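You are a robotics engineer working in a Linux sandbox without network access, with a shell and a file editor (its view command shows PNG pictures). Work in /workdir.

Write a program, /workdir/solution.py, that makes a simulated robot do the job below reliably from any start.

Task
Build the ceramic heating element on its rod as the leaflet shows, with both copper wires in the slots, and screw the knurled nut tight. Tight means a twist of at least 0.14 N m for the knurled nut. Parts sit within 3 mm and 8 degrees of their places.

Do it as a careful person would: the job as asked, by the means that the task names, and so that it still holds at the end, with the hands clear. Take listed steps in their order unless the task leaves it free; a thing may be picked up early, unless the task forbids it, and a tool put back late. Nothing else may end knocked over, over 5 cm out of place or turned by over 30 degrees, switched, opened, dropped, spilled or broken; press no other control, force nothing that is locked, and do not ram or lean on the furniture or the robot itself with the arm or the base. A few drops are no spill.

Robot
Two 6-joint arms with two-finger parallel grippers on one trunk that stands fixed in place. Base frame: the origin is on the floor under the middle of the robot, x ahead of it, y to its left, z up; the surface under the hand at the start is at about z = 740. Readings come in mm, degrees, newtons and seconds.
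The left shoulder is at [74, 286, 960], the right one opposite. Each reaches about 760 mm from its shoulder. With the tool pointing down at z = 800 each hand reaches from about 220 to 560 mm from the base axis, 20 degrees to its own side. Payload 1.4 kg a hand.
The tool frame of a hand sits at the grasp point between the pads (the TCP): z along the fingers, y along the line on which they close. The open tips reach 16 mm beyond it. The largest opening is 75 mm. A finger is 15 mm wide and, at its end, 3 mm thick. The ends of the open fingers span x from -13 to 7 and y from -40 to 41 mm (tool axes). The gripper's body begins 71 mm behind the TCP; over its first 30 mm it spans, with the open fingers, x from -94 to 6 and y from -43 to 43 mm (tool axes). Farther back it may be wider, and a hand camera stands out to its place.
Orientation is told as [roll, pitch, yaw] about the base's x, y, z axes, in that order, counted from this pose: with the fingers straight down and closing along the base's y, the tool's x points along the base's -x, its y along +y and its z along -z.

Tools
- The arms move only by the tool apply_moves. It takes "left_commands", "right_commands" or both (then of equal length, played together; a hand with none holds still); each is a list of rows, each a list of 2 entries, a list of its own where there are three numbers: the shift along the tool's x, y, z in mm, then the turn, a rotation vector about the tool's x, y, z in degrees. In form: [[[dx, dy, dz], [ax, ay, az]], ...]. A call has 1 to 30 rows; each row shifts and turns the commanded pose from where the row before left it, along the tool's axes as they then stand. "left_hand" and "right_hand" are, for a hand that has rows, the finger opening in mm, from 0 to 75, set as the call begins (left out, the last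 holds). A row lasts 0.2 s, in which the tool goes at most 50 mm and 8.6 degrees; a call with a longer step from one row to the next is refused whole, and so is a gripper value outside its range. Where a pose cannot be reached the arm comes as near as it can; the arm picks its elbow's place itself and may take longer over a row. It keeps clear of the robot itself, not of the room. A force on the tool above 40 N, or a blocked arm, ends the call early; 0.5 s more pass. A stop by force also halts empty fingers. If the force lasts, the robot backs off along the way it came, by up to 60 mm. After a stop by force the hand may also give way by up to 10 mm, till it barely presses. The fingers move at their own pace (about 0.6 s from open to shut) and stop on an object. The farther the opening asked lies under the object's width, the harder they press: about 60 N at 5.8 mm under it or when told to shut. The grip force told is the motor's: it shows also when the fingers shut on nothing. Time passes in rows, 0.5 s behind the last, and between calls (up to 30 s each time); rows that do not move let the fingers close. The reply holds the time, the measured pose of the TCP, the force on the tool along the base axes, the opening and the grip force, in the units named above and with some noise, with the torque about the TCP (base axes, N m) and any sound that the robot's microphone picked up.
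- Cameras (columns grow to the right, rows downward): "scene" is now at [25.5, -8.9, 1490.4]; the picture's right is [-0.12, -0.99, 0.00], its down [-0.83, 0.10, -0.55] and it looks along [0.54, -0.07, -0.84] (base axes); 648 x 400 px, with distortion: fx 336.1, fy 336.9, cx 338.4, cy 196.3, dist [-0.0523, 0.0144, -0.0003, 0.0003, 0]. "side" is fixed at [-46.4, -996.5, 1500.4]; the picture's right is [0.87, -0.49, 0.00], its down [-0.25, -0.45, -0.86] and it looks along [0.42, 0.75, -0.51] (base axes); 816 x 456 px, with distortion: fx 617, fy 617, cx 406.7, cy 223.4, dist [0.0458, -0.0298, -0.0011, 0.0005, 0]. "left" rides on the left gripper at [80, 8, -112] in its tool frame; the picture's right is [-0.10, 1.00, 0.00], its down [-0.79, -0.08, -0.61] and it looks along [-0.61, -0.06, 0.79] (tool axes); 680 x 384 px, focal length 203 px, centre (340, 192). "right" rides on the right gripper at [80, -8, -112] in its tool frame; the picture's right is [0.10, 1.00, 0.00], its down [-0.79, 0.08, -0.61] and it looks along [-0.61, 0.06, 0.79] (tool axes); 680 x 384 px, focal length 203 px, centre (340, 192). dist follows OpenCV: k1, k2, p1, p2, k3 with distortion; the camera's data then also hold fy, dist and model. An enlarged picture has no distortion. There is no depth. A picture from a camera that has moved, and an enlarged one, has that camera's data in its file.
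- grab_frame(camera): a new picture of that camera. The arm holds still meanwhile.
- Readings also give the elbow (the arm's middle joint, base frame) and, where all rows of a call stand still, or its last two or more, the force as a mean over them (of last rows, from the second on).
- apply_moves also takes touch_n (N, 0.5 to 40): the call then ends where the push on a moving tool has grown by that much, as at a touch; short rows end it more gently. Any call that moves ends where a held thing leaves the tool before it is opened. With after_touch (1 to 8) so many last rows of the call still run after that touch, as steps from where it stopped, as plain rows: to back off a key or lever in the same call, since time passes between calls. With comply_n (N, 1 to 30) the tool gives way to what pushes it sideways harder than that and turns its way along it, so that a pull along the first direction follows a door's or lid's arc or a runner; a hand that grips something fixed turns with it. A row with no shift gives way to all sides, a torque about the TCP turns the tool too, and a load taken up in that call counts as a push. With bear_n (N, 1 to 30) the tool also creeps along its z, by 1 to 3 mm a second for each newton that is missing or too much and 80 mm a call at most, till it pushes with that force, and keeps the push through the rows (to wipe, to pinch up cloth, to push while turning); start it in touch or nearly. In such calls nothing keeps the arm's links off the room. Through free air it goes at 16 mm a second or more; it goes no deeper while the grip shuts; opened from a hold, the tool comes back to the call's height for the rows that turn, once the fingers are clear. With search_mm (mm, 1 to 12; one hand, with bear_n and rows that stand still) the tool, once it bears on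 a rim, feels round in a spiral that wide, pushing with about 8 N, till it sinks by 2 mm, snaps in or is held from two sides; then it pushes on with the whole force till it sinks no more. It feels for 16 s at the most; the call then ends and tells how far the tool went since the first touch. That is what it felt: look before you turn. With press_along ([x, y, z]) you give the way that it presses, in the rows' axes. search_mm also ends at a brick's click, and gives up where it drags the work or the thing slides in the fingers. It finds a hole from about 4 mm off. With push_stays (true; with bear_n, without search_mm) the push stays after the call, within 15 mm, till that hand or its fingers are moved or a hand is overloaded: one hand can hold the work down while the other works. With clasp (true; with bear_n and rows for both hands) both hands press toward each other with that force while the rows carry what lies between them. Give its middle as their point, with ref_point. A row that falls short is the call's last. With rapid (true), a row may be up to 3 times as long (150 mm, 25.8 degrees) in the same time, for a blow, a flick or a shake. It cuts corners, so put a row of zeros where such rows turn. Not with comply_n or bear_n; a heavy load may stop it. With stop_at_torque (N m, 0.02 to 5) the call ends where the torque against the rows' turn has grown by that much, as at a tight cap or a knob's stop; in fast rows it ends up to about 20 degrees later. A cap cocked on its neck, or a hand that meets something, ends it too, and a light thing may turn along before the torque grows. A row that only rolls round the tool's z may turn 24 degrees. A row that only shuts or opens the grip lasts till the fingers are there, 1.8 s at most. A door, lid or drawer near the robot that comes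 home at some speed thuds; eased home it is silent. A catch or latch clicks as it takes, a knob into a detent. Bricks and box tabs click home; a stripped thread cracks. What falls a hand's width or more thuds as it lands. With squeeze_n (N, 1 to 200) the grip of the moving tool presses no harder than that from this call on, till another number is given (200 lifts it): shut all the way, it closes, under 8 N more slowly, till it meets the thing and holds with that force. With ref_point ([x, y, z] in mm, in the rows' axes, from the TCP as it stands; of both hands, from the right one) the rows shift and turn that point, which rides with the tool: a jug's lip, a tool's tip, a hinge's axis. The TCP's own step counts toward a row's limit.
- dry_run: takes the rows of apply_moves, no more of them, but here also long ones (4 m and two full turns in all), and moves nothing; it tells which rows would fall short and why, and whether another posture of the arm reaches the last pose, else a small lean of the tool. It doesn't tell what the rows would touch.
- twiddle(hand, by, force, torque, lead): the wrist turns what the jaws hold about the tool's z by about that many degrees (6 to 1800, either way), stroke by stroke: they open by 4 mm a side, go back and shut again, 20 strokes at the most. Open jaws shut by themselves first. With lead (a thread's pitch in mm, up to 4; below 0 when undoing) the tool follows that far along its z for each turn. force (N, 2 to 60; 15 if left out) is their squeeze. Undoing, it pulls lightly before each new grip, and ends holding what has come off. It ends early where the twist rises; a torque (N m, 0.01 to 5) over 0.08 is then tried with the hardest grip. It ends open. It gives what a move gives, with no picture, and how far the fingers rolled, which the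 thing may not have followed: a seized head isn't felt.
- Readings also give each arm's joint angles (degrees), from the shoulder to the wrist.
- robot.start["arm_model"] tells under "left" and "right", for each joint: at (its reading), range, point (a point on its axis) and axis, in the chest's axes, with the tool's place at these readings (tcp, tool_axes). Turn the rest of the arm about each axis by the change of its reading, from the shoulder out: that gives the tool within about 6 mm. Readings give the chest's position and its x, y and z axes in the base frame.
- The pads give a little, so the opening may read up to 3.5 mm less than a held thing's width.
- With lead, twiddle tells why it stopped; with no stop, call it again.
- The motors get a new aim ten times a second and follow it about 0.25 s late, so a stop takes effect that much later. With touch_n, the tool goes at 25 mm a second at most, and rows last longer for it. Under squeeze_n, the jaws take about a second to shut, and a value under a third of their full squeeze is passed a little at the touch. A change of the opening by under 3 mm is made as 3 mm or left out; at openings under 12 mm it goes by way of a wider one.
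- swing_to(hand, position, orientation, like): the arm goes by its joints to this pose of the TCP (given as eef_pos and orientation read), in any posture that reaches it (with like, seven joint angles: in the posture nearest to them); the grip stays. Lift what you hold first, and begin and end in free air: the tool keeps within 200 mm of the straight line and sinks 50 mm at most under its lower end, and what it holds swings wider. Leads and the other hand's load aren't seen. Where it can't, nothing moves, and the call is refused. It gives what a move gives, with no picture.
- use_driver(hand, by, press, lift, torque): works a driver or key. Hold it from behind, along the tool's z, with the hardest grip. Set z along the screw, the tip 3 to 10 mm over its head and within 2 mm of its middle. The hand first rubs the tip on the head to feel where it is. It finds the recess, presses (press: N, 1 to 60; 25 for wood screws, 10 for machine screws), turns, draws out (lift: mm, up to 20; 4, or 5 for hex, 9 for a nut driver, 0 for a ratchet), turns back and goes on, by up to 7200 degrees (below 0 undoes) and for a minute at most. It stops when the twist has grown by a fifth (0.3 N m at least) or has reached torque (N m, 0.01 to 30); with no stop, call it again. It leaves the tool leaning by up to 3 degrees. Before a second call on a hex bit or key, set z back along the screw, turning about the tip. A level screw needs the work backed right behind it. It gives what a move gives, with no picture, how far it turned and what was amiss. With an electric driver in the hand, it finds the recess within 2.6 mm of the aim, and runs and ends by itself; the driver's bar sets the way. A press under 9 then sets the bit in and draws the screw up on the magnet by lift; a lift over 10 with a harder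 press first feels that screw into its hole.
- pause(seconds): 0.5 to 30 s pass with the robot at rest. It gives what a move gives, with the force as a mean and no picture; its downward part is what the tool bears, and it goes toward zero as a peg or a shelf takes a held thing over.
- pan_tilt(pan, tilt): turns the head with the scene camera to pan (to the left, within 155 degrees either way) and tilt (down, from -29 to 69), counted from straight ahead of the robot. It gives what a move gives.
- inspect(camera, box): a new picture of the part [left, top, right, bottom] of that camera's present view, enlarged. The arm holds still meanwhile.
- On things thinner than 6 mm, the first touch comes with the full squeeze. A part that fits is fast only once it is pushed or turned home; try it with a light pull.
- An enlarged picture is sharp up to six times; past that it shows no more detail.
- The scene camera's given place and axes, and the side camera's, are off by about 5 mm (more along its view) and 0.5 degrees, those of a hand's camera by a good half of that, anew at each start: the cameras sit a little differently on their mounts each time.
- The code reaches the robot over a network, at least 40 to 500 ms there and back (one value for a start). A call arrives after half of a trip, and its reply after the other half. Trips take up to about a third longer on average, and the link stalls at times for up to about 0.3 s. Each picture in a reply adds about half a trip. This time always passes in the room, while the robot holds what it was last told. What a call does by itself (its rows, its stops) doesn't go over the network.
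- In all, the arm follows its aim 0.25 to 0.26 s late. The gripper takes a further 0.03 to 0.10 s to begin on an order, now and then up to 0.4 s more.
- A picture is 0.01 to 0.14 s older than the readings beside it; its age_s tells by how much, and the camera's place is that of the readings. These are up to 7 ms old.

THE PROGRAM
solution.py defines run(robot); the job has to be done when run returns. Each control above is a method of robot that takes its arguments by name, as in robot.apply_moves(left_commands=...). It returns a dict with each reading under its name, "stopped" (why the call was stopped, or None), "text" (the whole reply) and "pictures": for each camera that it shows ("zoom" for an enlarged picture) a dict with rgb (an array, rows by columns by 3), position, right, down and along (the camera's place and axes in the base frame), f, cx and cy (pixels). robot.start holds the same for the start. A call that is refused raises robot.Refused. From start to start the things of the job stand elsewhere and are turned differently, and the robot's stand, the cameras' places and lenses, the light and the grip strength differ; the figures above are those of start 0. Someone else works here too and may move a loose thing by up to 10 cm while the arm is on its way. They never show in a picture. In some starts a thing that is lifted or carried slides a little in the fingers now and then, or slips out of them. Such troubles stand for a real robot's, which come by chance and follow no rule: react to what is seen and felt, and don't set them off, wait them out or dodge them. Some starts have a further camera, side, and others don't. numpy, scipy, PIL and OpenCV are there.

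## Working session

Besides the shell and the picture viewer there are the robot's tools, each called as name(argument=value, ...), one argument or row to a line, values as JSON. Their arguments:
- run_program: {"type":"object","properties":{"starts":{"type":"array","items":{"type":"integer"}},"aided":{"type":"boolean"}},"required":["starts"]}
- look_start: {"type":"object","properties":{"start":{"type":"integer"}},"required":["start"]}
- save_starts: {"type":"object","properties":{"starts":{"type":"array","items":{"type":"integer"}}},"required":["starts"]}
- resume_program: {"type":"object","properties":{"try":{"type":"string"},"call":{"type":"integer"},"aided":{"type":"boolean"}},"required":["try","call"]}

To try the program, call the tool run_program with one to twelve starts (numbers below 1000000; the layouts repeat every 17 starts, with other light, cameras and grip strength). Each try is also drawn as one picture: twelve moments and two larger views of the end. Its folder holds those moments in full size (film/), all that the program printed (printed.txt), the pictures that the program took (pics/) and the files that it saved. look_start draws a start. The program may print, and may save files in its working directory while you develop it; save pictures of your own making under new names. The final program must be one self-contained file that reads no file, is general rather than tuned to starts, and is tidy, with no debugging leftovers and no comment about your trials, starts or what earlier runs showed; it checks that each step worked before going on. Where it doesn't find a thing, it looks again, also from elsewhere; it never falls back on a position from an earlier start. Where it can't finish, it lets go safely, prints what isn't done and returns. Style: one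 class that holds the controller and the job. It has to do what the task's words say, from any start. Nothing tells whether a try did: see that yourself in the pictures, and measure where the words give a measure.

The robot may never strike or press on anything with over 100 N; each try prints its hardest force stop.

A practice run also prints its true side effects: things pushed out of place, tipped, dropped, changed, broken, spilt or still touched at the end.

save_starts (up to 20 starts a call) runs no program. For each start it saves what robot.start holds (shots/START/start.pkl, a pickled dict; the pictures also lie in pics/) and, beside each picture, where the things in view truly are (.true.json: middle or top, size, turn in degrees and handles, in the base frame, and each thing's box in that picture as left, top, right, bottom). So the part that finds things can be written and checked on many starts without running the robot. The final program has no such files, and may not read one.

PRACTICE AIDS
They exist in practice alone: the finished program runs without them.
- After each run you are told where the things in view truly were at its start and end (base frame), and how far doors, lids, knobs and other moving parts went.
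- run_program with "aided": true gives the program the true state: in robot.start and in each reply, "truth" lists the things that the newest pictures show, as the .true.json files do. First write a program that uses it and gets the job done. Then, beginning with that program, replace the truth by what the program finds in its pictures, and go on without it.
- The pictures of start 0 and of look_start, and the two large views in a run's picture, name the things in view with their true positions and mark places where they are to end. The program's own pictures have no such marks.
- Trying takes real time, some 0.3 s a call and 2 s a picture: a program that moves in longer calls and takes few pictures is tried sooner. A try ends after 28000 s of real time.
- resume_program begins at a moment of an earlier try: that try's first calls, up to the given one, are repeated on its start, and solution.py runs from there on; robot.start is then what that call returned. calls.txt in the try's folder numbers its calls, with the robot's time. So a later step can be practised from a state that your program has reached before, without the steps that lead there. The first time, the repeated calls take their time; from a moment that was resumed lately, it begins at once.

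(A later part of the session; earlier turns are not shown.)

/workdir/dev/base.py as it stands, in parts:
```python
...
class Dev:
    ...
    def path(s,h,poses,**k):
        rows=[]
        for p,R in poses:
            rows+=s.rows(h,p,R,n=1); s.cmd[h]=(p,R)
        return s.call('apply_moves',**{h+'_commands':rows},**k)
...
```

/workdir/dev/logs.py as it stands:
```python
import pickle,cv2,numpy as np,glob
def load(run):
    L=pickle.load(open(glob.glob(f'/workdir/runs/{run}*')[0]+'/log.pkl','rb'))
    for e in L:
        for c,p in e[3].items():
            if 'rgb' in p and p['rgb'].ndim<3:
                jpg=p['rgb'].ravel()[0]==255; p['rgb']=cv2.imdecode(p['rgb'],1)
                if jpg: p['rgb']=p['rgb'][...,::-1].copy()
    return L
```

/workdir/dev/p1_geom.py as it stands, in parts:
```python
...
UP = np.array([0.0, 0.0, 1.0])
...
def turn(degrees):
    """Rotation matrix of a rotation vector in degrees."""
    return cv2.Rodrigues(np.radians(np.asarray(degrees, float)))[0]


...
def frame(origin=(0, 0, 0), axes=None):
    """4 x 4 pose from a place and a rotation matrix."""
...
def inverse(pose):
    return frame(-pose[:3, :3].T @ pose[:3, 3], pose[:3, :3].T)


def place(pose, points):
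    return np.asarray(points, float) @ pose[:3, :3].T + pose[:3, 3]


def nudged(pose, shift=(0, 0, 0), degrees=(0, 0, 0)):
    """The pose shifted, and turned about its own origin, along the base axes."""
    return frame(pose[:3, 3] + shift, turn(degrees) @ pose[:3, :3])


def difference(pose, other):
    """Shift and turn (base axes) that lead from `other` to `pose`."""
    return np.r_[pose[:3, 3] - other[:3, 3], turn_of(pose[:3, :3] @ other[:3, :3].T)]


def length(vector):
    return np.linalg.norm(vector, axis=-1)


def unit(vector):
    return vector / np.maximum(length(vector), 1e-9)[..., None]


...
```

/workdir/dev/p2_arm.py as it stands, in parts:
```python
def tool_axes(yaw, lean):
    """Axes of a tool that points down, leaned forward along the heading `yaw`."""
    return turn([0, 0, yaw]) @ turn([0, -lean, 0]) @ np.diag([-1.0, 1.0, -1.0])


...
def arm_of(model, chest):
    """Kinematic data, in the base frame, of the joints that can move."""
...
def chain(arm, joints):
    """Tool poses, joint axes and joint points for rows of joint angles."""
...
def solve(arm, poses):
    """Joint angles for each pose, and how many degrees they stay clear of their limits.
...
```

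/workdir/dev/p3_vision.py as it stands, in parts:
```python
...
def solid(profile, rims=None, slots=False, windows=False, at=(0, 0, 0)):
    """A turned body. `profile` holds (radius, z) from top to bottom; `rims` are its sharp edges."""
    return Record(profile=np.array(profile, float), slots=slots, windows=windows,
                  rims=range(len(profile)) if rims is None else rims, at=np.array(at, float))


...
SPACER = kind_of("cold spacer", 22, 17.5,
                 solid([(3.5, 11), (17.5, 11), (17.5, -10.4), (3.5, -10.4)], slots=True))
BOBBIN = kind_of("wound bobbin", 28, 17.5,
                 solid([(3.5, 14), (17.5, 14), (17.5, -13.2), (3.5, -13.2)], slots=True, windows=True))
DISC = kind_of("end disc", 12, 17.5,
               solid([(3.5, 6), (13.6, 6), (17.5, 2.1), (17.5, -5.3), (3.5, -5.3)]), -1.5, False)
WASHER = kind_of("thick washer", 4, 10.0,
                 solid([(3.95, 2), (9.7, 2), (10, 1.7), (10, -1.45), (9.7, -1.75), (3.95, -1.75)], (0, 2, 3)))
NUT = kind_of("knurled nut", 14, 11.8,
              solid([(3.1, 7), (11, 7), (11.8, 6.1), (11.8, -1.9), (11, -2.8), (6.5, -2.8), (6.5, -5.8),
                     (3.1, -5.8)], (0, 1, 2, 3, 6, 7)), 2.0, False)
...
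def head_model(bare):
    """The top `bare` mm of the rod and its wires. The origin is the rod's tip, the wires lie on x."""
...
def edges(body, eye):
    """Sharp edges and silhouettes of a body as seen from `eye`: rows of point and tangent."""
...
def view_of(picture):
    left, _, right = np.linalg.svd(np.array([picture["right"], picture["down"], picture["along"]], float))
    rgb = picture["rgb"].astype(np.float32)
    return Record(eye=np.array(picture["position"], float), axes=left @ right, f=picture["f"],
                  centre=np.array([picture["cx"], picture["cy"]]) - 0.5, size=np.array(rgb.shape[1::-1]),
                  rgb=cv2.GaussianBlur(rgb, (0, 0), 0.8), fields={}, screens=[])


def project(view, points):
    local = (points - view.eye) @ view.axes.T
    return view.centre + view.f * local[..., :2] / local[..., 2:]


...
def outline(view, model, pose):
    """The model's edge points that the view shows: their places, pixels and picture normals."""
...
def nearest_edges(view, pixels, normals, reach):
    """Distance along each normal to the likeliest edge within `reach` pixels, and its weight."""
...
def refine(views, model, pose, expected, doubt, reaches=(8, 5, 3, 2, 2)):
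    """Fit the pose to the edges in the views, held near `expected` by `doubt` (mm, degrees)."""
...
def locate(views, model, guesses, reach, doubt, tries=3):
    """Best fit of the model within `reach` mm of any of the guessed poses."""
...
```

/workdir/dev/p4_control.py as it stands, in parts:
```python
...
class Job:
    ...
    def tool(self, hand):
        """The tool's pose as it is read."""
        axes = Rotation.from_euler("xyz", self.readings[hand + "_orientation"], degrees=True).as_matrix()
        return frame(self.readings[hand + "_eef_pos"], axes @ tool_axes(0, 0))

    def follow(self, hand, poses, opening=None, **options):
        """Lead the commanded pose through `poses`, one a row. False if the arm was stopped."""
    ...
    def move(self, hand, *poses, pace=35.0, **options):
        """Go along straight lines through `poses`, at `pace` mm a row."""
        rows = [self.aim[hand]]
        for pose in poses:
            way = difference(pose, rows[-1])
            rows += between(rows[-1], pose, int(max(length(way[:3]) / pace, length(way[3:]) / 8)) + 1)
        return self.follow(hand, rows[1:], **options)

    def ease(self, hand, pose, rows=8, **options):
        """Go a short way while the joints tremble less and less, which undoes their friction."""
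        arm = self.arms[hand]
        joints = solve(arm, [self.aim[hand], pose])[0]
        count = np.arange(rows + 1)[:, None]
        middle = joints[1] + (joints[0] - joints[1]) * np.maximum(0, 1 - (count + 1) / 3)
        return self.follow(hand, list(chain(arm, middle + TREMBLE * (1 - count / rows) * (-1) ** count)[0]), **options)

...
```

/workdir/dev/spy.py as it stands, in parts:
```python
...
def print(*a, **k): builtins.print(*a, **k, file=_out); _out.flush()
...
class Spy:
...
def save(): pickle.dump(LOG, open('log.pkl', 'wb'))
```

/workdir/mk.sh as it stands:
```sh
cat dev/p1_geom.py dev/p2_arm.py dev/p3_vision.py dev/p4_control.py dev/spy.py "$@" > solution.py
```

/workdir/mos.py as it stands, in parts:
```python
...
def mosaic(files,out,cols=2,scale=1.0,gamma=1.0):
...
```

View /tmp/a.png

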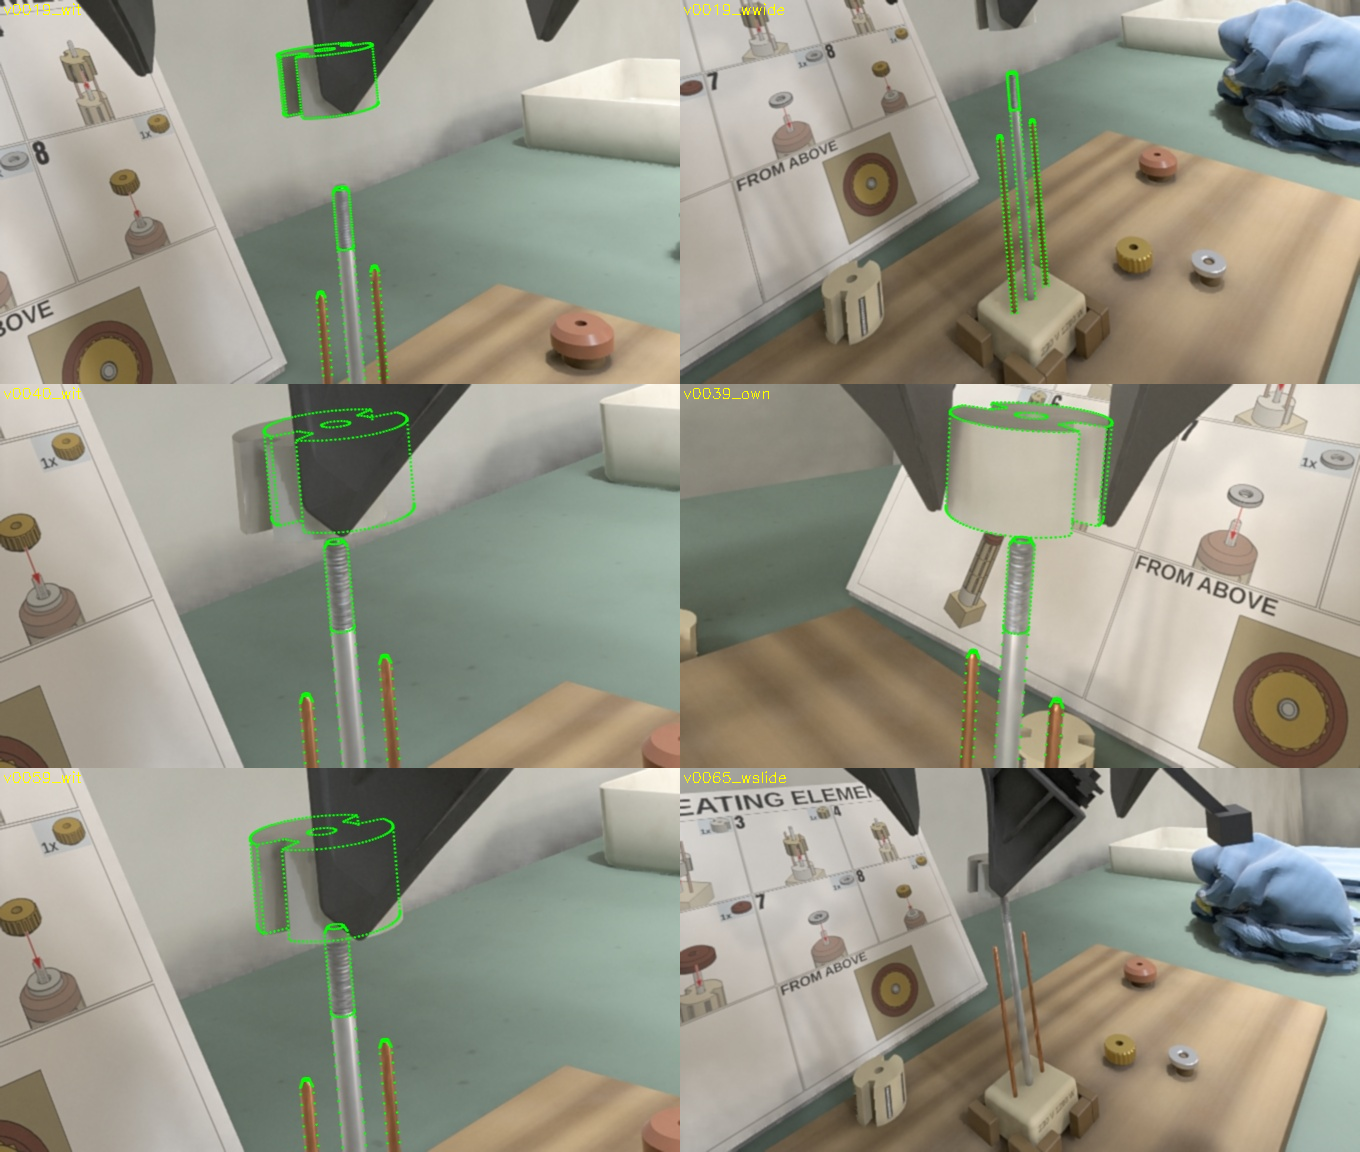

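```bash
cd /workdir && cat > dev/lib.py <<'E'
import sys; sys.path.insert(0,'/workdir/dev'); sys.path.insert(0,'/workdir')
from logs import *; from mos import mosaic
import glob as _g
for _f in sorted(_g.glob('/workdir/dev/p[0-9]_*.py')): exec(open(_f).read())
np.set_printoptions(precision=2,suppress=True,linewidth=220)
def overlay(view, *mp):
    im = (255 * (view.rgb[..., ::-1] / view.rgb.max()) ** .7).astype(np.uint8).copy()
    for m, pose in mp:
        for q in outline(view, m, pose)[1]: cv2.circle(im, tuple(np.round(q * 16).astype(int)), 10, (0, 255, 0), -1, cv2.LINE_AA, 4)
    return im[::-1, ::-1].copy() if view.axes[1, 2] > 0 else im
def tool_at(L,i,h):
    r=[e[2] for e in L[:i+1] if h+'_eef_pos' in e[2]][-1]
    return frame(r[h+'_eef_pos'],Rotation.from_euler('xyz',r[h+'_orientation'],degrees=True).as_matrix()@np.diag([-1,1,-1.]))
def true_at(L,i,name):
    for e in L[i::-1]:
        T=[t for t in e[2].get('truth',[]) if t['name']==name]
        if T: return T
E
cat > dev/t4.py <<'E'
exec(open('/workdir/dev/lib.py').read())
from scipy.optimize import least_squares
L=load('009'); L6=load('006')
parts=[(BOBBIN,frame([620,64,766],turn([0,0,128]))),(NUT,frame([505,-90,759])),(WASHER,frame([460,-110,763])),(DISC,frame([550,-210,767])),
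 (BOBBIN,frame([467,259,766],turn([0,0,63]))),(BOBBIN,frame([535,290,754],turn([0,0,109])))]
head=frame([520,0,914],turn([0,0,90])); M=head_model(138); ims=[]
for LL,i in ((L,19),(L,17),(L6,29),(L6,33),(L6,37)):
    v=view_of(LL[i][3]['zoom'])
    fh=locate([v],M,[nudged(head,degrees=(v.axes[2]*r+UP*y)) for r in (-3,0,3) for y in (-4,0,4)],22,(20,3),6)
    D=fh.pose@inverse(head); mp=[(M,fh.pose)]; A=[];B=[]
    for K,P in parts+([(SPACER,frame([567,-76,763],turn([0,0,77])))] if LL is L6 else []):
        f=locate([v],K.model,[D@P],12,(10,2))
        if f.score>.5: mp.append((K.model,f.pose)); A.append(P[:3,3]); B.append(project(v,f.pose[:3,3])); print('  ',K.name,round(f.score,2),(inverse(D)@f.pose)[:3,3]-P[:3,3],'dist ratio',length(f.pose[:3,3]-v.eye)/length((D@P)[:3,3]-v.eye))
    def res(x):
        T=nudged(fh.pose,x[:3],x[3:6])@inverse(head); k=x[6]
        pts=np.array([[0,0,0],[0,0,-138],[0,13.5,-33],[0,-13.5,-33]])
        seen=project(v,place(D,pts+head[:3,3]))
        return np.r_[(project(v,place(T,np.array(A)))-B).ravel(),5*(project(v,place(T,pts*k+head[:3,3]))-seen).ravel()]
    r=least_squares(res,np.r_[np.zeros(6),1]); print(i,fh.score,'scale',r.x[6],r.fun[:2*len(A)])
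    ims.append(overlay(v,*mp))
mosaic(ims[:4],'/tmp/a.png',2)
E
python3 dev/t4.py
```

```text
   wound bobbin 0.87 [-15.    11.07   6.52] dist ratio 0.9549954975375395
   knurled nut 0.84 [-7.29 13.25  9.83] dist ratio 0.9565258914679248
   thick washer 0.86 [-5.15 12.49 10.53] dist ratio 0.95775057444926
   end disc 0.86 [ 5.8   5.87 -1.38] dist ratio 0.9980110781330294
19 0.8699309825897217 scale 0.9771628076375123 [-0.26  1.24 -0.7  -0.06 -0.51 -0.51 -1.23  1.39]
   wound bobbin 0.83 [-5.44 -5.78  9.17] dist ratio 0.9653948930163081
   wound bobbin 0.88 [ 3.75 -2.25  4.72] dist ratio 0.9908295492286926
   wound bobbin 0.77 [ -0.01 -14.9   12.12] dist ratio 0.96077595181772
17 0.8257306218147278 scale 1.0262864065065438 [ 0.44 -0.26 -0.66 -1.42  0.16 -1.29]
   wound bobbin 0.83 [-5.72  3.45  4.11] dist ratio 0.9806715855292193
   end disc 0.79 [ 5.45 10.55  8.33] dist ratio 0.9731916308195037
   cold spacer 0.93 [1.83 4.21 4.79] dist ratio 0.9876098795001526
29 0.8258834481239319 scale 1.0353648193925948 [-2.26  0.95  0.35 -1.79  0.14 -0.37]
   wound bobbin 0.76 [ -3.83 -10.12   7.23] dist ratio 0.9662603149688059
   cold spacer 0.99 [-9.2  -3.13  5.76] dist ratio 0.962707566245022
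33 0.8377137780189514 scale 0.9672250343321286 [ 4.06 -1.33 -0.46  0.66]
   wound bobbin 0.9 [-2.54 -9.49 10.71] dist ratio 0.9574124658170743
   wound bobbin 0.9 [8.49 1.18 5.69] dist ratio 0.996024595634338
   wound bobbin 0.73 [9.73 0.08 6.04] dist ratio 0.9970418157647531
37 0.804612398147583 scale 1.0234647669467345 [ 2.58 -0.53  0.93 -2.66  1.42 -2.61]
```

```bash
cd /workdir && cat > dev/t5.py <<'E'
exec(open('/workdir/dev/lib.py').read())
L=load('009'); L6=load('006'); L8=load('008')
head=frame([520,0,914],turn([0,0,90]))
G=dict(rod=2.9,thr=2.9,tipr=1.95,tipz=1.6,tl=21.3,bare=138.,wr=1.55,drop=33.,wt=.7,wz=2.1)
def model(G):
    rod=solid([(0,0),(G['tipr'],0),(G['thr'],-G['tipz']),(G['thr'],-G['tl']+.01),(G['rod'],-G['tl']),(G['rod'],-G['bare']),(0,-G['bare'])],(1,4,5))
    w=[(0,-G['drop']),(G['wt'],-G['drop']),(G['wr'],-G['drop']-G['wz']),(G['wr'],-G['bare']),(0,-G['bare'])]
    return [rod]+[solid(w,(1,3),at=(s*13.5,0,0)) for s in (1,-1)]
sets=[]
for LL,ii in ((L,(19,18)),(L,(17,16)),(L6,(29,30,31)),(L6,(33,34,35)),(L6,(37,38,39)),(L8,(15,16))):
    V=[view_of(LL[i][3]['zoom']) for i in ii]; v=V[0]
    fh=locate(V,model(G),[nudged(head,degrees=(v.axes[2]*r+UP*y)) for r in (-3,0,3) for y in (-4,0,4)],22,(20,3),8)
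    sets.append([V,fh.pose]); print(ii,fh.score,difference(fh.pose,head))
keys=list(G)
def pts(G,pose,v):
    eye=place(inverse(pose),v.eye); return np.vstack([edges(b,eye) for b in model(G)])
for rnd in range(10):
    obs=[]
    for s in sets:
        for v in s[0]:
            X,p,n=outline(v,model(G),s[1]); off,w=nearest_edges(v,p,n,5 if rnd<4 else 2.5)
            E=place(s[1],pts(G,s[1],v)[:,:3]); idx=length(X[:,None]-E[None]).argmin(1)
            obs.append((s,v,p+off[:,None]*n,n,w,idx,len(E)))
    def res():
        out=[]
        for s,v,p,n,w,idx,N in obs:
            E=pts(G,s[1],v)[:,:3]; assert len(E)==N
            out.append(((project(v,place(s[1],E[idx]))-p)*n).sum(1))
        return np.concatenate(out)
    r0=res(); cols=[]
    for k in keys:
        G[k]+=1e-4; cols.append((res()-r0)/1e-4); G[k]-=1e-4
    for s in sets:
        for j in range(6):
            p0=s[1]; x=np.zeros(6); x[j]=1e-3; s[1]=nudged(p0,x[:3],x[3:]); cols.append((res()-r0)/1e-3); s[1]=p0
    J=np.array(cols).T; w=np.concatenate([o[4] for o in obs]); x=np.zeros(J.shape[1])
    for it in range(10):
        ww=w/(1+((r0+J@x)/(2 if rnd<4 else .8))**2)**2
        x=-np.linalg.solve(J.T@(J*ww[:,None])+np.eye(len(x))*.3,J.T@(ww*r0))
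    for k,d in zip(keys,x): G[k]+=d
    for j,s in enumerate(sets): y=x[len(keys)+6*j:][:6]; s[1]=nudged(s[1],y[:3],y[3:])
print({k:round(float(v),2) for k,v in G.items()})
ims=[]
for s in sets:
    f=refine(s[0],model(G),s[1],s[1],(20,5),(2,2)); print(f.score,difference(f.pose,head))
for s,k in ((sets[2],1),(sets[3],1),(sets[3],2),(sets[0],0)): ims.append(overlay(s[0][k],(model(G),s[1])))
mosaic(ims,'/tmp/a.png',2)
for LL,i,s in ((L,16,sets[1]),(L8,16,sets[5])):
    v=view_of(LL[i][3]['zoom']); T=tool_at(LL,i,'right'); f=locate([v],SPACER.model,[frame(place(T,[-1,1,8.5]),turn([0,0,88]))],5,(10,4))
    print(f.score,turn([0,0,90])@(inverse(s[1])@f.pose)[:3,3],np.array(true_at(LL,i,'cold spacer')[0]['centre'])-head[:3,3],unit(head[:3,3]-v.eye))
E
python3 dev/t5.py
```

```text
(19, 18) 0.8441762328147888 [ 3.78 -4.79 -1.26 -1.28 -0.66 -1.62]
(17, 16) 0.8191852569580078 [ 0.84  8.52 -0.96  1.08 -1.53  6.03]
(29, 30, 31) 0.8525636792182922 [-7.18  6.53  4.82  0.7  -0.41  1.99]
(33, 34, 35) 0.8137434124946594 [-4.48  0.64  6.4   0.82 -0.99  1.  ]
(37, 38, 39) 0.8446942567825317 [-1.69 -3.28  5.73  0.88 -1.32  1.15]
(15, 16) 0.8308662176132202 [-5.11  1.39  6.32  0.58 -0.97  1.31]
{'rod': 2.86, 'thr': 2.91, 'tipr': 1.92, 'tipz': 1.57, 'tl': 21.43, 'bare': 136.15, 'wr': 1.57, 'drop': 33.27, 'wt': 0.73, 'wz': 1.7}
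0.853821337223053 [ 1.66 -2.75 -0.08 -1.12 -0.46 -1.18]
0.8210273385047913 [-1.85  6.03  1.54  1.16 -1.64  4.48]
0.8662934899330139 [-7.22  6.52  4.86  0.7  -0.54  1.06]
0.8355412483215332 [-4.6   0.57  6.52  0.98 -1.25  1.2 ]
0.8574528694152832 [-1.55 -2.86  5.52  1.16 -1.39  1.14]
0.8530613780021667 [-4.98  1.55  6.23  0.86 -1.2   1.6 ]
0.7882773876190186 [ 1.57 -8.44 41.68] [ 6. -5. 37.] [ 0.66  0.58 -0.48]
0.935388445854187 [ 5.39 -3.87 32.58] [ 6. -3. 33.] [ 0.56  0.68 -0.47]
```

View /tmp/a.png

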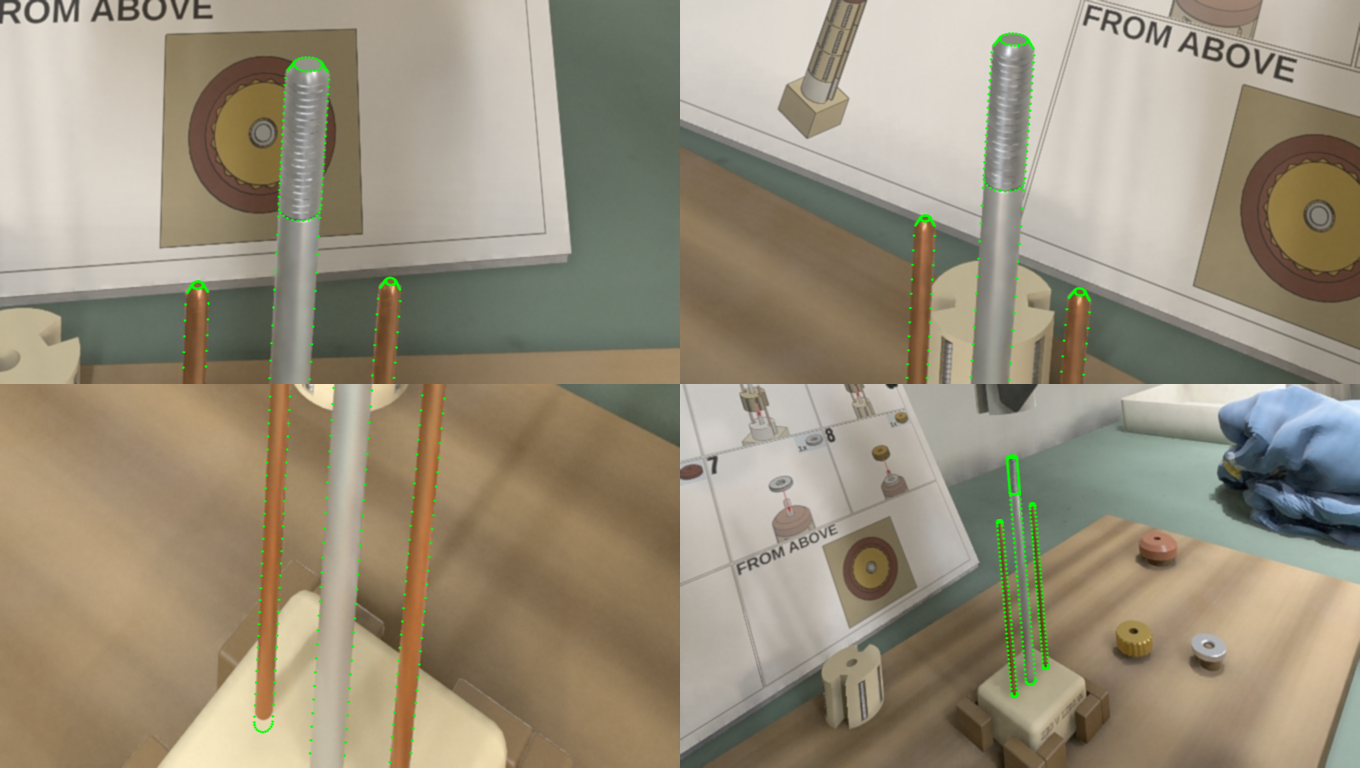

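```bash
cd /workdir && cat >> dev/lib.py <<'E'
def replay(L):
    """commanded poses after each call"""
    s=L[0][2]; chest=frame(s['chest position'],np.array(s['chest axes']).T)
    arms={h:arm_of(s['arm_model'][h],chest) for h in ('left','right')}
    aim={h:tool_at(L,0,h) for h in arms}; out=[]
    for i,e in enumerate(L):
        rows={}
        for h in arms:
            if h+'_commands' in e[1]:
                rows[h]=[]
                for d,w in e[1][h+'_commands']: aim[h]=aim[h]@frame(d,turn(w)); rows[h].append(aim[h])
                if e[2]['stopped']: aim[h]=tool_at(L,i,h)
        out.append(rows)
    return arms,out
E
cat > dev/t6.py <<'E'
exec(open('/workdir/dev/lib.py').read())
L=load(sys.argv[1]); arms,R=replay(L); h=sys.argv[2]; last=None
for i,r in enumerate(R[:int(sys.argv[4])]):
    if h in r and i>=int(sys.argv[3]):
        qc=solve(arms[h],r[h][-1])[0][0]; q=solve(arms[h],tool_at(L,i,h))[0][0]
        if last is not None: print(i,len(r[h]),'dcmd',qc-last[0],'dq',q-last[1],'err',q-qc)
        last=qc,q
E
python3 dev/t6.py 009 right 3 62; cat dev/e4.py; cut -c1-150 runs/007_start5/out.txt | awk 'NR%1==0' | head -70
```

```text
5 3 dcmd [ 0.48  2.4   4.46 -8.15 -0.21 -0.45] dq [ 0.47  2.27  5.03 -8.9  -0.05  0.01] err [-0.25 -0.67 -0.72  0.78 -0.08  0.22]
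6 9 dcmd [ 0.    0.68  0.11 -0.79  0.    0.  ] dq [ 0.06  0.88  0.93 -1.72  0.03 -0.18] err [-0.2  -0.47  0.1  -0.14 -0.05  0.04]
7 9 dcmd [ 0.18  0.43 -0.11  0.13  0.04 -0.03] dq [ 0.21  0.23  0.02  0.05  0.08 -0.15] err [-0.16 -0.68  0.23 -0.23 -0.01 -0.08]
9 9 dcmd [-0.02  0.85  0.27 -0.99 -0.01  0.18] dq [ 0.01  0.81  0.2  -0.71 -0.02  0.07] err [-0.14 -0.72  0.15  0.06 -0.02 -0.19]
11 5 dcmd [0. 0. 0. 0. 0. 0.] dq [ 0.02  0.02 -0.04  0.02  0.08  0.09] err [-0.11 -0.69  0.11  0.08  0.07 -0.1 ]
12 5 dcmd [ 0.   -7.63 -2.24  9.87 -0.    0.  ] dq [-0.03 -5.81 -1.29  9.3  -0.07 -0.08] err [-0.15  1.12  1.06 -0.5  -0.   -0.18]
15 8 dcmd [  7.83  -7.68 -19.73  28.39  -2.95  -3.35] dq [  7.84  -9.38 -20.43  29.1   -2.19  -2.64] err [-0.14 -0.57  0.36  0.21  0.75  0.54]
20 2 dcmd [ 0.03 -2.03  6.17 -5.34 -1.75 -2.26] dq [ 0.   -0.51  5.74 -4.58 -1.8  -2.37] err [-0.17  0.96 -0.07  0.97  0.7   0.42]
21 9 dcmd [ 0.13  0.68  2.01 -2.22 -0.04  0.22] dq [ 0.21 -0.16  2.58 -3.38 -0.4  -0.11] err [-0.09  0.11  0.49 -0.19  0.34  0.09]
22 9 dcmd [-0.04 -0.35 -0.69  0.24 -0.27 -0.28] dq [ 0.05 -0.02 -0.12  0.08 -0.28 -0.4 ] err [ 0.01  0.44  1.06 -0.36  0.33 -0.03]
23 9 dcmd [-0.06 -0.22 -0.49  0.23 -0.01  0.05] dq [-0.14 -0.05 -0.76  0.62 -0.09  0.06] err [-0.08  0.61  0.79  0.04  0.26 -0.02]
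24 9 dcmd [ 0.03 -0.21 -0.06 -0.1   0.04  0.01] dq [ 0.05 -0.07 -0.27  0.13  0.01  0.06] err [-0.05  0.75  0.58  0.27  0.23  0.02]
27 9 dcmd [ 0.1   0.24 -0.4  -0.11  0.74  0.43] dq [ 0.06  0.02 -0.24  0.07  0.43  0.28] err [-0.09  0.52  0.75  0.45 -0.08 -0.13]
28 9 dcmd [ 0.04  0.09 -0.08 -0.27  0.3   0.12] dq [ 0.06  0.03 -0.18 -0.41  0.52  0.25] err [-0.06  0.46  0.65  0.31  0.14  0.01]
29 9 dcmd [-0.02  0.04  0.06  0.07 -0.11 -0.07] dq [ 0.03  0.03 -0.05  0.02 -0.05 -0.05] err [-0.02  0.46  0.54  0.26  0.2   0.02]
30 9 dcmd [-0.03  0.02  0.09  0.06 -0.09 -0.04] dq [-0.09 -0.06  0.01 -0.01 -0.27 -0.06] err [-0.08  0.38  0.45  0.19  0.01  0.  ]
33 9 dcmd [ 0.03 -0.54  0.87 -0.07  0.32  0.3 ] dq [ 0.05 -0.14  0.69  0.03  0.31  0.2 ] err [-0.05  0.78  0.27  0.29  0.   -0.1 ]
36 9 dcmd [ 0.05  0.92 -1.46  0.45 -0.16  0.08] dq [ 0.01 -0.03 -0.99  0.42 -0.02  0.21] err [-0.09 -0.18  0.74  0.26  0.14  0.03]
37 9 dcmd [ 0.03  0.82 -0.4   0.03 -0.12 -0.11] dq [ 0.08  0.65 -0.84  0.21 -0.08 -0.09] err [-0.04 -0.35  0.3   0.43  0.18  0.05]
38 9 dcmd [-0.03  0.16  0.24 -0.1  -0.03 -0.02] dq [-0.1   0.25  0.23 -0.07 -0.19 -0.19] err [-0.12 -0.26  0.3   0.47  0.02 -0.12]
41 9 dcmd [-0.05  0.78 -0.9   0.26 -0.32 -0.07] dq [ 0.02  0.7  -0.55  0.18 -0.25 -0.02] err [-0.05 -0.33  0.65  0.39  0.08 -0.07]
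42 9 dcmd [-0.04  0.08 -0.26  0.03 -0.01  0.01] dq [-0.1   0.18 -0.37  0.11 -0.18 -0.06] err [-0.11 -0.23  0.53  0.47 -0.09 -0.14]
45 9 dcmd [ 0.03  0.15 -0.39  0.46  0.43  0.21] dq [ 0.07  0.4  -0.59  0.16  0.38  0.2 ] err [-0.07  0.02  0.32  0.17 -0.14 -0.15]
46 9 dcmd [-0.01 -0.26  0.22  0.24  0.11  0.03] dq [-0.03  0.04  0.15  0.2   0.19  0.01] err [-0.09  0.31  0.25  0.12 -0.06 -0.17]
49 9 dcmd [-0.12 -2.28  2.91 -1.03 -0.06  0.07] dq [-0.03 -1.71  2.92 -1.01  0.11  0.18] err [-0.    0.87  0.26  0.14  0.11 -0.05]
50 9 dcmd [-0.08 -0.6  -0.    0.01 -0.18 -0.09] dq [-0.1  -0.42 -0.06  0.41 -0.31 -0.21] err [-0.02  1.05  0.21  0.54 -0.02 -0.17]
51 9 dcmd [ 0.01 -0.15  0.05 -0.25  0.07  0.06] dq [-0.01 -0.29  0.08 -0.22  0.19  0.18] err [-0.03  0.91  0.25  0.57  0.09 -0.05]
54 9 dcmd [ 0.02 -0.16  1.44 -1.86  0.03  0.14] dq [ 0.01 -0.22  1.08 -1.87  0.    0.11] err [-0.04  0.85 -0.12  0.56  0.07 -0.08]
57 9 dcmd [ 0.04  0.04  1.02 -1.26  0.04  0.06] dq [-0.02 -0.17  1.29 -1.52 -0.06  0.02] err [-0.1   0.64  0.15  0.3  -0.03 -0.12]
60 9 dcmd [-0.   -0.15  1.47 -1.82  0.1   0.23] dq [ 0.06 -0.21  1.01 -1.94  0.27  0.3 ] err [-0.04  0.59 -0.31  0.18  0.14 -0.06]
def run(robot):
    d=Dev(robot)
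    rng=np.random.default_rng(0)
    for h,sg in (('right',1),('left',-1)):
        d.move(h,[400,-150*sg,980],tool(30*sg,20))
        d.move(h,[520,0,955],tool(35*sg,42))
        A=d.arm[h]; q0=d.qc(h)
        for j in range(6):
            st=[.2,.2,.3,.3,.3,.3][j]
            for k,m in enumerate(list(range(1,8))+list(range(6,-8,-1))+list(range(-6,1))):
                q=q0.copy(); q[j]+=m*st
                d.path(h,[A.fk(q)])
                d.log[-1][2]['tag']=(h,'step',j,m*st,d.q(h)-q0)
                if k%3==0: d.zoom(h,[520,0,880],2.8); d.log[-1][2]['tag']=(h,'pic',j,m*st,d.q(h)-q0)
        for rep in (1,2):
          for trial in range(5):
            q1=q0+rng.normal(size=6)*.7
            amp=np.array([.8,.8,1.3,1,1,1]); n=26//rep
            d.path(h,[A.fk(q1+amp*(1-i/n)*(-1)**i) for i in range(n+1) for _ in range(rep)])
            print(h,'dither',rep,d.q(h)-q1,d.pose(h)[0]-d.cmd[h][0])
        d.move(h,[260,-450*sg,990],tool(0,10))
    d.save()
1  t 3.1 cmd [ 400. -150.  980.] err [-2.8 -3.3  1.2] rot [0.18 0.45 0.14] F [-0.4, -1.9, -0.7] M [0.03, 0.01, 0.0] gap 75.1 0.1 q [23.1, 12.3, 0.0, 9
2  t 5.4 cmd [520.   0. 955.] err [-1.7 -5.7  3.4] rot [-0.05  0.33  0.03] F [0.9, -1.0, 0.5] M [-0.05, 0.04, 0.02] gap 75.1 0.1 q [32.3, 33.5, 0.0, 7
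right dither 1 [ 0.07 -0.37  0.47 -0.13  0.23  0.01] [-1.14 -0.68  0.56]
right dither 1 [-0.11 -0.09  0.58 -0.37  0.02 -0.01] [-0.13 -1.46 -2.24]
right dither 1 [ 0.13 -0.02  0.65 -0.29  0.11 -0.11] [-1.67  0.01 -3.54]
right dither 1 [-0.01 -0.43  0.62 -0.48  0.05 -0.22] [-0.29 -0.7   0.89]
right dither 1 [-0.1   0.13  0.44  0.04 -0.1  -0.26] [-1.08 -1.71 -4.24]
right dither 2 [-0.04  0.29  0.81 -0.73  0.13 -0.07] [-0.01 -1.   -6.44]
right dither 2 [-0.07  0.06  0.85 -0.51 -0.01 -0.21] [-0.87 -1.53 -5.  ]
right dither 2 [-0.07 -0.12  0.22 -0.03 -0.03 -0.06] [-0.26 -0.94 -0.29]
right dither 2 [-0.09  0.01  1.06 -0.79  0.07 -0.19] [-0.48 -1.74 -5.31]
right dither 2 [-0.1   0.32  0.54 -0.4   0.12 -0.11] [ 0.08 -1.56 -5.64]
241  t 279.3 cmd [ 260. -450.  990.] err [-0.2  2.6 -2.4] rot [-0.1  -0.7   0.18] F [-0.7, 1.0, -1.6] M [0.02, -0.05, -0.02] gap 75.1 0.1 q [-34.8, -5
242  t 282.5 cmd [400. 150. 980.] err [-5.4  5.  -1.1] rot [-0.26  0.49  0.03] F [-1.3, 1.1, -0.4] M [0.0, 0.03, -0.05] gap 75.1 0.0 q [23.0, 11.7, 0.
243  t 284.7 cmd [520.   0. 955.] err [-3.7  3.6  2.3] rot [ 0.1   0.66 -0.07] F [-0.2, 0.3, 0.0] M [0.04, 0.03, 0.02] gap 75.1 0.1 q [32.6, 33.7, 0.0
left dither 1 [-0.11  0.05  0.18  0.21 -0.16 -0.22] [-0.85  1.43 -2.14]
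left dither 1 [-0.15 -0.16  0.47 -0.23  0.    0.02] [-0.03  1.72 -1.05]
left dither 1 [ 0.02  0.21  0.1  -0.32  0.24  0.11] [ 0.89 -0.04 -1.83]
left dither 1 [-0.09 -0.04  0.47 -0.61  0.03 -0.13] [ 0.88  0.68 -1.36]
left dither 1 [-0.09  0.24  0.22 -0.31 -0.11 -0.15] [ 0.56  0.48 -2.94]
left dither 2 [ 0.04 -0.1  -0.   -0.09  0.16 -0.03] [ 0.34 -0.12  1.16]
left dither 2 [-0.    0.47  0.57 -0.62  0.1   0.09] [ 0.2   0.13 -6.76]
left dither 2 [-0.02  0.5   0.56 -0.42  0.04  0.07] [-0.48  0.55 -7.44]
left dither 2 [ 0.01 -0.1   0.23 -0.17  0.14 -0.04] [-0.02  0.42 -0.23]
left dither 2 [ 0.01  0.35 -0.13  0.09  0.16 -0.02] [ 0.33  0.26 -2.58]
482  t 558.7 cmd [260. 450. 990.] err [ 0.1 -4.6 -3.9] rot [-0.2  -0.3   0.16] F [-1.2, -0.8, -0.5] M [-0.05, -0.07, 0.01] gap 75.1 0.1 q [-34.4, -5.3
```

```bash
cd /workdir && cat > dev/t7.py <<'E'
exec(open('/workdir/dev/lib.py').read())
L=load('007')
for h in ('right','left'):
  for j in range(6):
    T=[e[2]['tag'] for e in L if 'tag' in e[2] and e[2]['tag'][:3]==(h,'step',j)]
    if h=='right' and j in(0,2): print('cmd  ',' '.join(f'{t[3]:5.1f}' for t in T))
    print(h[0],j,' ',' '.join(f'{t[4][j]:5.2f}' for t in T))
E
python3 dev/t7.py; python3 - <<'E'
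import sys; sys.path.insert(0,'/workdir/dev')
from logs import *
L=load('009'); print(L[57][2]['text']); print(L[81][2]['text'])
E
```

```text
cmd     0.2   0.4   0.6   0.8   1.0   1.2   1.4   1.2   1.0   0.8   0.6   0.4   0.2   0.0  -0.2  -0.4  -0.6  -0.8  -1.0  -1.2  -1.4  -1.2  -1.0  -0.8  -0.6  -0.4  -0.2   0.0
r 0   -0.18  0.07  0.30  0.52  0.66  0.73  1.05  1.02  1.00  0.74  0.71  0.66  0.38  0.39 -0.01 -0.10 -0.40 -0.71 -0.94 -1.03 -1.24 -1.22 -1.10 -1.01 -0.92 -0.80 -0.58 -0.19
r 1   -0.44 -0.41 -0.35  0.13  0.44  0.47  0.83  0.82  0.90  0.89  0.90  0.78  0.86  0.55  0.52  0.57  0.37  0.19 -0.05 -0.54 -0.45 -0.52 -0.45 -0.46 -0.42 -0.47 -0.47 -0.39
cmd     0.3   0.6   0.9   1.2   1.5   1.8   2.1   1.8   1.5   1.2   0.9   0.6   0.3   0.0  -0.3  -0.6  -0.9  -1.2  -1.5  -1.8  -2.1  -1.8  -1.5  -1.2  -0.9  -0.6  -0.3   0.0
r 2    1.07  1.05  1.18  1.64  1.87  2.26  2.22  2.23  2.15  1.66  1.65  1.24  1.08  0.81  0.53 -0.10 -0.33 -0.31 -0.67 -1.23 -1.42 -1.51 -1.47 -1.50 -0.66 -0.53 -0.47 -0.04
r 3   -0.12 -0.19  0.04  0.08  1.00  1.06  1.03  1.02  0.99  1.17  1.15  0.97  0.13  0.06 -0.38 -0.53 -0.59 -0.50 -1.48 -1.48 -1.81 -1.99 -1.93 -1.98 -1.97 -1.44 -1.43 -1.14
r 4    0.08  0.03  0.23  0.79  1.00  1.37  1.61  1.48  1.49  1.42  1.19  1.34  0.92  0.62  0.31  0.03 -0.27 -0.48 -0.79 -1.32 -1.48 -1.49 -1.59 -1.51 -1.30 -1.00 -0.67 -0.55
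r 5   -0.08  0.19  0.18  0.81  0.83  1.21  1.20  1.20  1.16  1.25  1.17  0.86  0.64  0.33  0.03 -0.19 -0.35 -0.70 -1.05 -1.43 -1.67 -1.65 -1.65 -1.65 -1.26 -0.87 -0.93 -0.43
l 0    0.01  0.18  0.38  0.64  0.67  0.80  0.99  0.92  0.80  0.71  0.58  0.41  0.30  0.13 -0.09 -0.16 -0.51 -0.57 -0.73 -0.96 -1.19 -1.15 -0.99 -0.96 -0.87 -0.82 -0.68 -0.40
l 1   -0.38 -0.25 -0.21  0.33  0.45  0.53  0.51  0.64  0.54  0.63  0.58  0.53  0.54  0.59  0.62  0.61  0.61  0.09 -0.02 -0.24 -0.58 -0.67 -0.67 -0.60 -0.58 -0.60 -0.62 -0.52
l 2    0.58  0.80  0.98  1.57  2.25  2.14  2.52  2.55  2.39  1.38  1.41  1.39  1.21  1.01  0.79  0.75 -0.24 -0.72 -1.16 -1.16 -1.17 -1.23 -1.04 -0.95 -0.68 -0.73  0.12  0.10
l 3   -0.47 -0.09  0.06 -0.11  0.24  0.69  1.14  1.51  1.47  0.87  0.82  0.41  0.38  0.16  0.17  0.15 -0.02 -0.73 -1.25 -1.64 -1.63 -1.62 -1.62 -1.64 -1.69 -1.37 -0.90 -0.64
l 4    0.11  0.24  0.41  0.45  0.97  1.44  1.47  1.42  1.35  1.34  1.28  0.67  0.81  0.39  0.37 -0.04 -0.31 -0.63 -0.90 -1.21 -1.63 -1.66 -1.48 -1.65 -1.43 -0.91 -0.91 -0.53
l 5    0.18  0.08  0.23  0.82  1.08  1.31  1.29  1.29  1.29  1.32  1.24  0.75  0.72  0.27  0.27 -0.09 -0.54 -0.79 -1.01 -1.46 -1.81 -1.79 -1.71 -1.59 -1.24 -1.25 -0.87 -0.52
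t: 98.0
left_eef_pos: [421.7, 88.9, 987.3]
left_orientation: [-0.1, -51.2, -41.9]
left_force: [-1.4, 0.3, -0.2]
left_moment: [0.0, -0.03, -0.01]
left_finger_gap: 75.1
left_finger_force: 0.1
left_joint angles: [26.5, -0.9, 0.0, 116.3, 14.4, 78.0, -9.8]
left_elbow: [74.1, 293.0, 1224.0]
right_eef_pos: [510.2, -5.8, 936.0]
right_orientation: [-0.6, -44.2, 40.3]
right_force: [-0.2, -0.1, -0.9]
right_moment: [0.0, 0.02, 0.01]
right_finger_gap: 34.7
right_finger_force: 20.0
right_joint angles: [32.0, 30.7, 0.0, 83.9, 21.4, 84.9, -5.9]
right_elbow: [191.0, -217.9, 1186.9]
right joints allow a turn about the tool's z of: [120.0, -110.0]
chest position: [-0.1, -0.1, 960.0]
chest axes: [[1.0, 0.0, 0.0], [0.0, 1.0, 0.0], [0.0, 0.0, 1.0]]
head pan, tilt: [6.3, 53.3]
t: 119.7
left_eef_pos: [421.7, 88.9, 987.3]
left_orientation: [-0.1, -51.2, -41.9]
left_force: [-0.9, 0.5, -1.0]
left_mean force: [-0.65, 0.63, -0.45]
left_moment: [0.01, 0.01, -0.04]
left_finger_gap: 75.1
left_finger_force: 0.1
left_joint angles: [26.5, -0.9, 0.0, 116.3, 14.4, 78.0, -9.8]
left_elbow: [74.1, 293.0, 1224.0]
right_eef_pos: [517.8, -1.3, 837.1]
right_orientation: [-1.1, -47.7, 40.3]
right_force: [-0.1, -0.4, 0.4]
right_mean force: [0.05, 0.12, 0.75]
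right_moment: [0.0, -0.03, 0.0]
right_finger_gap: 60.5
right_finger_force: 0.0
right_joint angles: [32.0, 38.8, 0.0, 97.0, -3.4, 84.9, -5.6]
right_elbow: [216.9, -202.0, 1165.8]
right joints allow a turn about the tool's z of: [120.0, -110.0]
chest position: [-0.1, -0.1, 960.0]
chest axes: [[1.0, 0.0, 0.0], [0.0, 1.0, 0.0], [0.0, 0.0, 1.0]]
head pan, tilt: [6.3, 53.3]
```

```bash
cd /workdir && cat > dev/e7.py <<'E'
def run(robot):
    s=Job(Spy(robot)); h='right'; arm=s.arms[h]; rng=np.random.default_rng(1)
    s.move('left',frame([260,400,990],tool_axes(0,20)))
    s.move(h,frame([400,-200,990],tool_axes(30,30)),frame([500,-20,975],tool_axes(35,45)))
    q0=solve(arm,s.aim[h])[0][0]; s.ease(h,s.aim[h],14)
    read=lambda: solve(arm,s.tool(h))[0][0]
    def alt(a,n,end=0.): return [(a+(end-a)*i/n)*(-1)**i for i in range(n)]+[0]
    P={'short':lambda a:alt(a*1.2,8),'long':lambda a:alt(a*1.8,14),'big':lambda a:alt(a*2.5,6,.0),'back1':lambda a:[-2.5*a,-2.5*a,-2.5*a,0],'back4':lambda a:[-2.5*a,-2.5*a,-1.9*a,-1.25*a,-.6*a,0]}
    steps=np.array([.3,.8,.5,-.4,-.1,-.7,.1])
    try:
      for j,a in ((0,.5),(1,1.1),(2,1.),(3,1.),(4,.8)):
        for name,f in P.items():
            E=[];O=[]
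            for st in steps*a:
                q=q0.copy(); q[j]+=st; before=read()
                Q=np.tile(q,(len(f(a)),1)); Q[:,j]+=f(a)
                s.follow(h,list(chain(arm,Q)[0])); r=read(); E.append(r[j]-q[j]); d=r-before; d[j]=0; O.append(d)
            print(j,f'{name:6s}',np.array(E),'sd',round(np.std(E),3),'others',np.sqrt(np.mean(np.square(O),0)))
    except Exception: print(traceback.format_exc())
    save()
E
sh mk.sh dev/e7.py
```

```text
(no output)
```

run_program(
  starts=[5,12],
  aided=true,
)

```text
start 5: the program ran to its end; ended at 444 s after 178 calls; force stops 0; side effects: none; picture: runs/010_start5/film.png
truly, at the start (base frame, mm): cold spacer middle [567.0, -76.0, 763.0], turned 77.0 degrees; wound bobbin middle [467.0, 259.0, 766.0], turned 63.0 degrees; wound bobbin middle [535.0, 290.0, 754.0], turned 109.0 degrees; wound bobbin middle [620.0, 64.0, 766.0], turned 128.0 degrees; end disc middle [550.0, -210.0, 767.0], turned -90.0 degrees; thick washer middle [460.0, -110.0, 763.0], turned -90.0 degrees; knurled nut middle [505.0, -90.0, 759.0], turned 41.0 degrees; blue t-shirt middle [472.0, -448.0, 784.0], its own corners (two of the hem, then the upper outer ends) [[378.0, -456.0, 743.0], [482.0, -429.0, 742.0], [391.0, -576.0, 752.0], [403.0, -388.0, 741.0]], the middle of its top edge [582.0, -479.0, 744.0], 12% lying open; folded blue t-shirt middle [381.0, -802.0, 769.0], turned -89.0 degrees; folded blue t-shirt middle [387.0, -798.0, 749.0], turned -91.0 degrees
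truly, at the end (base frame, mm): cold spacer middle [567.0, -76.0, 763.0], turned 77.0 degrees; wound bobbin middle [467.0, 259.0, 766.0], turned 63.0 degrees; wound bobbin middle [535.0, 290.0, 754.0], turned 109.0 degrees; wound bobbin middle [620.0, 64.0, 766.0], turned 128.0 degrees; end disc middle [550.0, -210.0, 767.0], turned -90.0 degrees; thick washer middle [460.0, -110.0, 763.0], turned -90.0 degrees; knurled nut middle [505.0, -90.0, 759.0], turned 41.0 degrees; element head middle [520.0, 0.0, 833.0], turned -90.0 degrees; element kit board middle [520.0, 0.0, 754.0], turned -90.0 degrees; dry element leaflet middle [780.0, 106.0, 873.0], turned -85.0 degrees

start 12: the program ran to its end; ended at 430 s after 178 calls; force stops 0; side effects: none; picture: runs/010_start12/film.png
truly, at the start (base frame, mm): cold spacer middle [612.0, -145.0, 763.0], turned -179.0 degrees; wound bobbin middle [523.0, 342.0, 766.0], turned -173.0 degrees; wound bobbin middle [414.0, 196.0, 766.0], turned 95.0 degrees; wound bobbin middle [510.0, 410.0, 754.0], turned 21.0 degrees; end disc middle [550.0, -110.0, 767.0], turned -90.0 degrees; thick washer middle [460.0, -10.0, 763.0], turned -90.0 degrees; knurled nut middle [445.0, -136.0, 759.0], turned -7.0 degrees; blue t-shirt middle [472.0, -348.0, 784.0], its own corners (two of the hem, then the upper outer ends) [[378.0, -356.0, 743.0], [482.0, -329.0, 742.0], [391.0, -476.0, 752.0], [403.0, -288.0, 741.0]], the middle of its top edge [582.0, -379.0, 744.0], 12% lying open; element head middle [520.0, 100.0, 833.0], turned -90.0 degrees; element kit board middle [520.0, 100.0, 754.0], turned -90.0 degrees
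truly, at the end (base frame, mm): cold spacer middle [612.0, -145.0, 763.0], turned -179.0 degrees; wound bobbin middle [523.0, 342.0, 766.0], turned -173.0 degrees; wound bobbin middle [414.0, 196.0, 766.0], turned 95.0 degrees; wound bobbin middle [510.0, 410.0, 754.0], turned 21.0 degrees; end disc middle [550.0, -110.0, 767.0], turned -90.0 degrees; thick washer middle [460.0, -10.0, 763.0], turned -90.0 degrees; knurled nut middle [445.0, -136.0, 759.0], turned -7.0 degrees; element head middle [520.0, 100.0, 833.0], turned -90.0 degrees; element kit board middle [520.0, 100.0, 754.0], turned -90.0 degrees; dry element leaflet middle [793.0, 120.0, 873.0], turned -90.0 degrees; blue t-shirt middle [472.0, -348.0, 784.0], its own corners (two of the hem, then the upper outer ends) [[378.0, -356.0, 743.0], [482.0, -329.0, 742.0], [391.0, -476.0, 752.0], [403.0, -288.0, 741.0]], the middle of its top edge [582.0, -379.0, 744.0], 12% lying open
```

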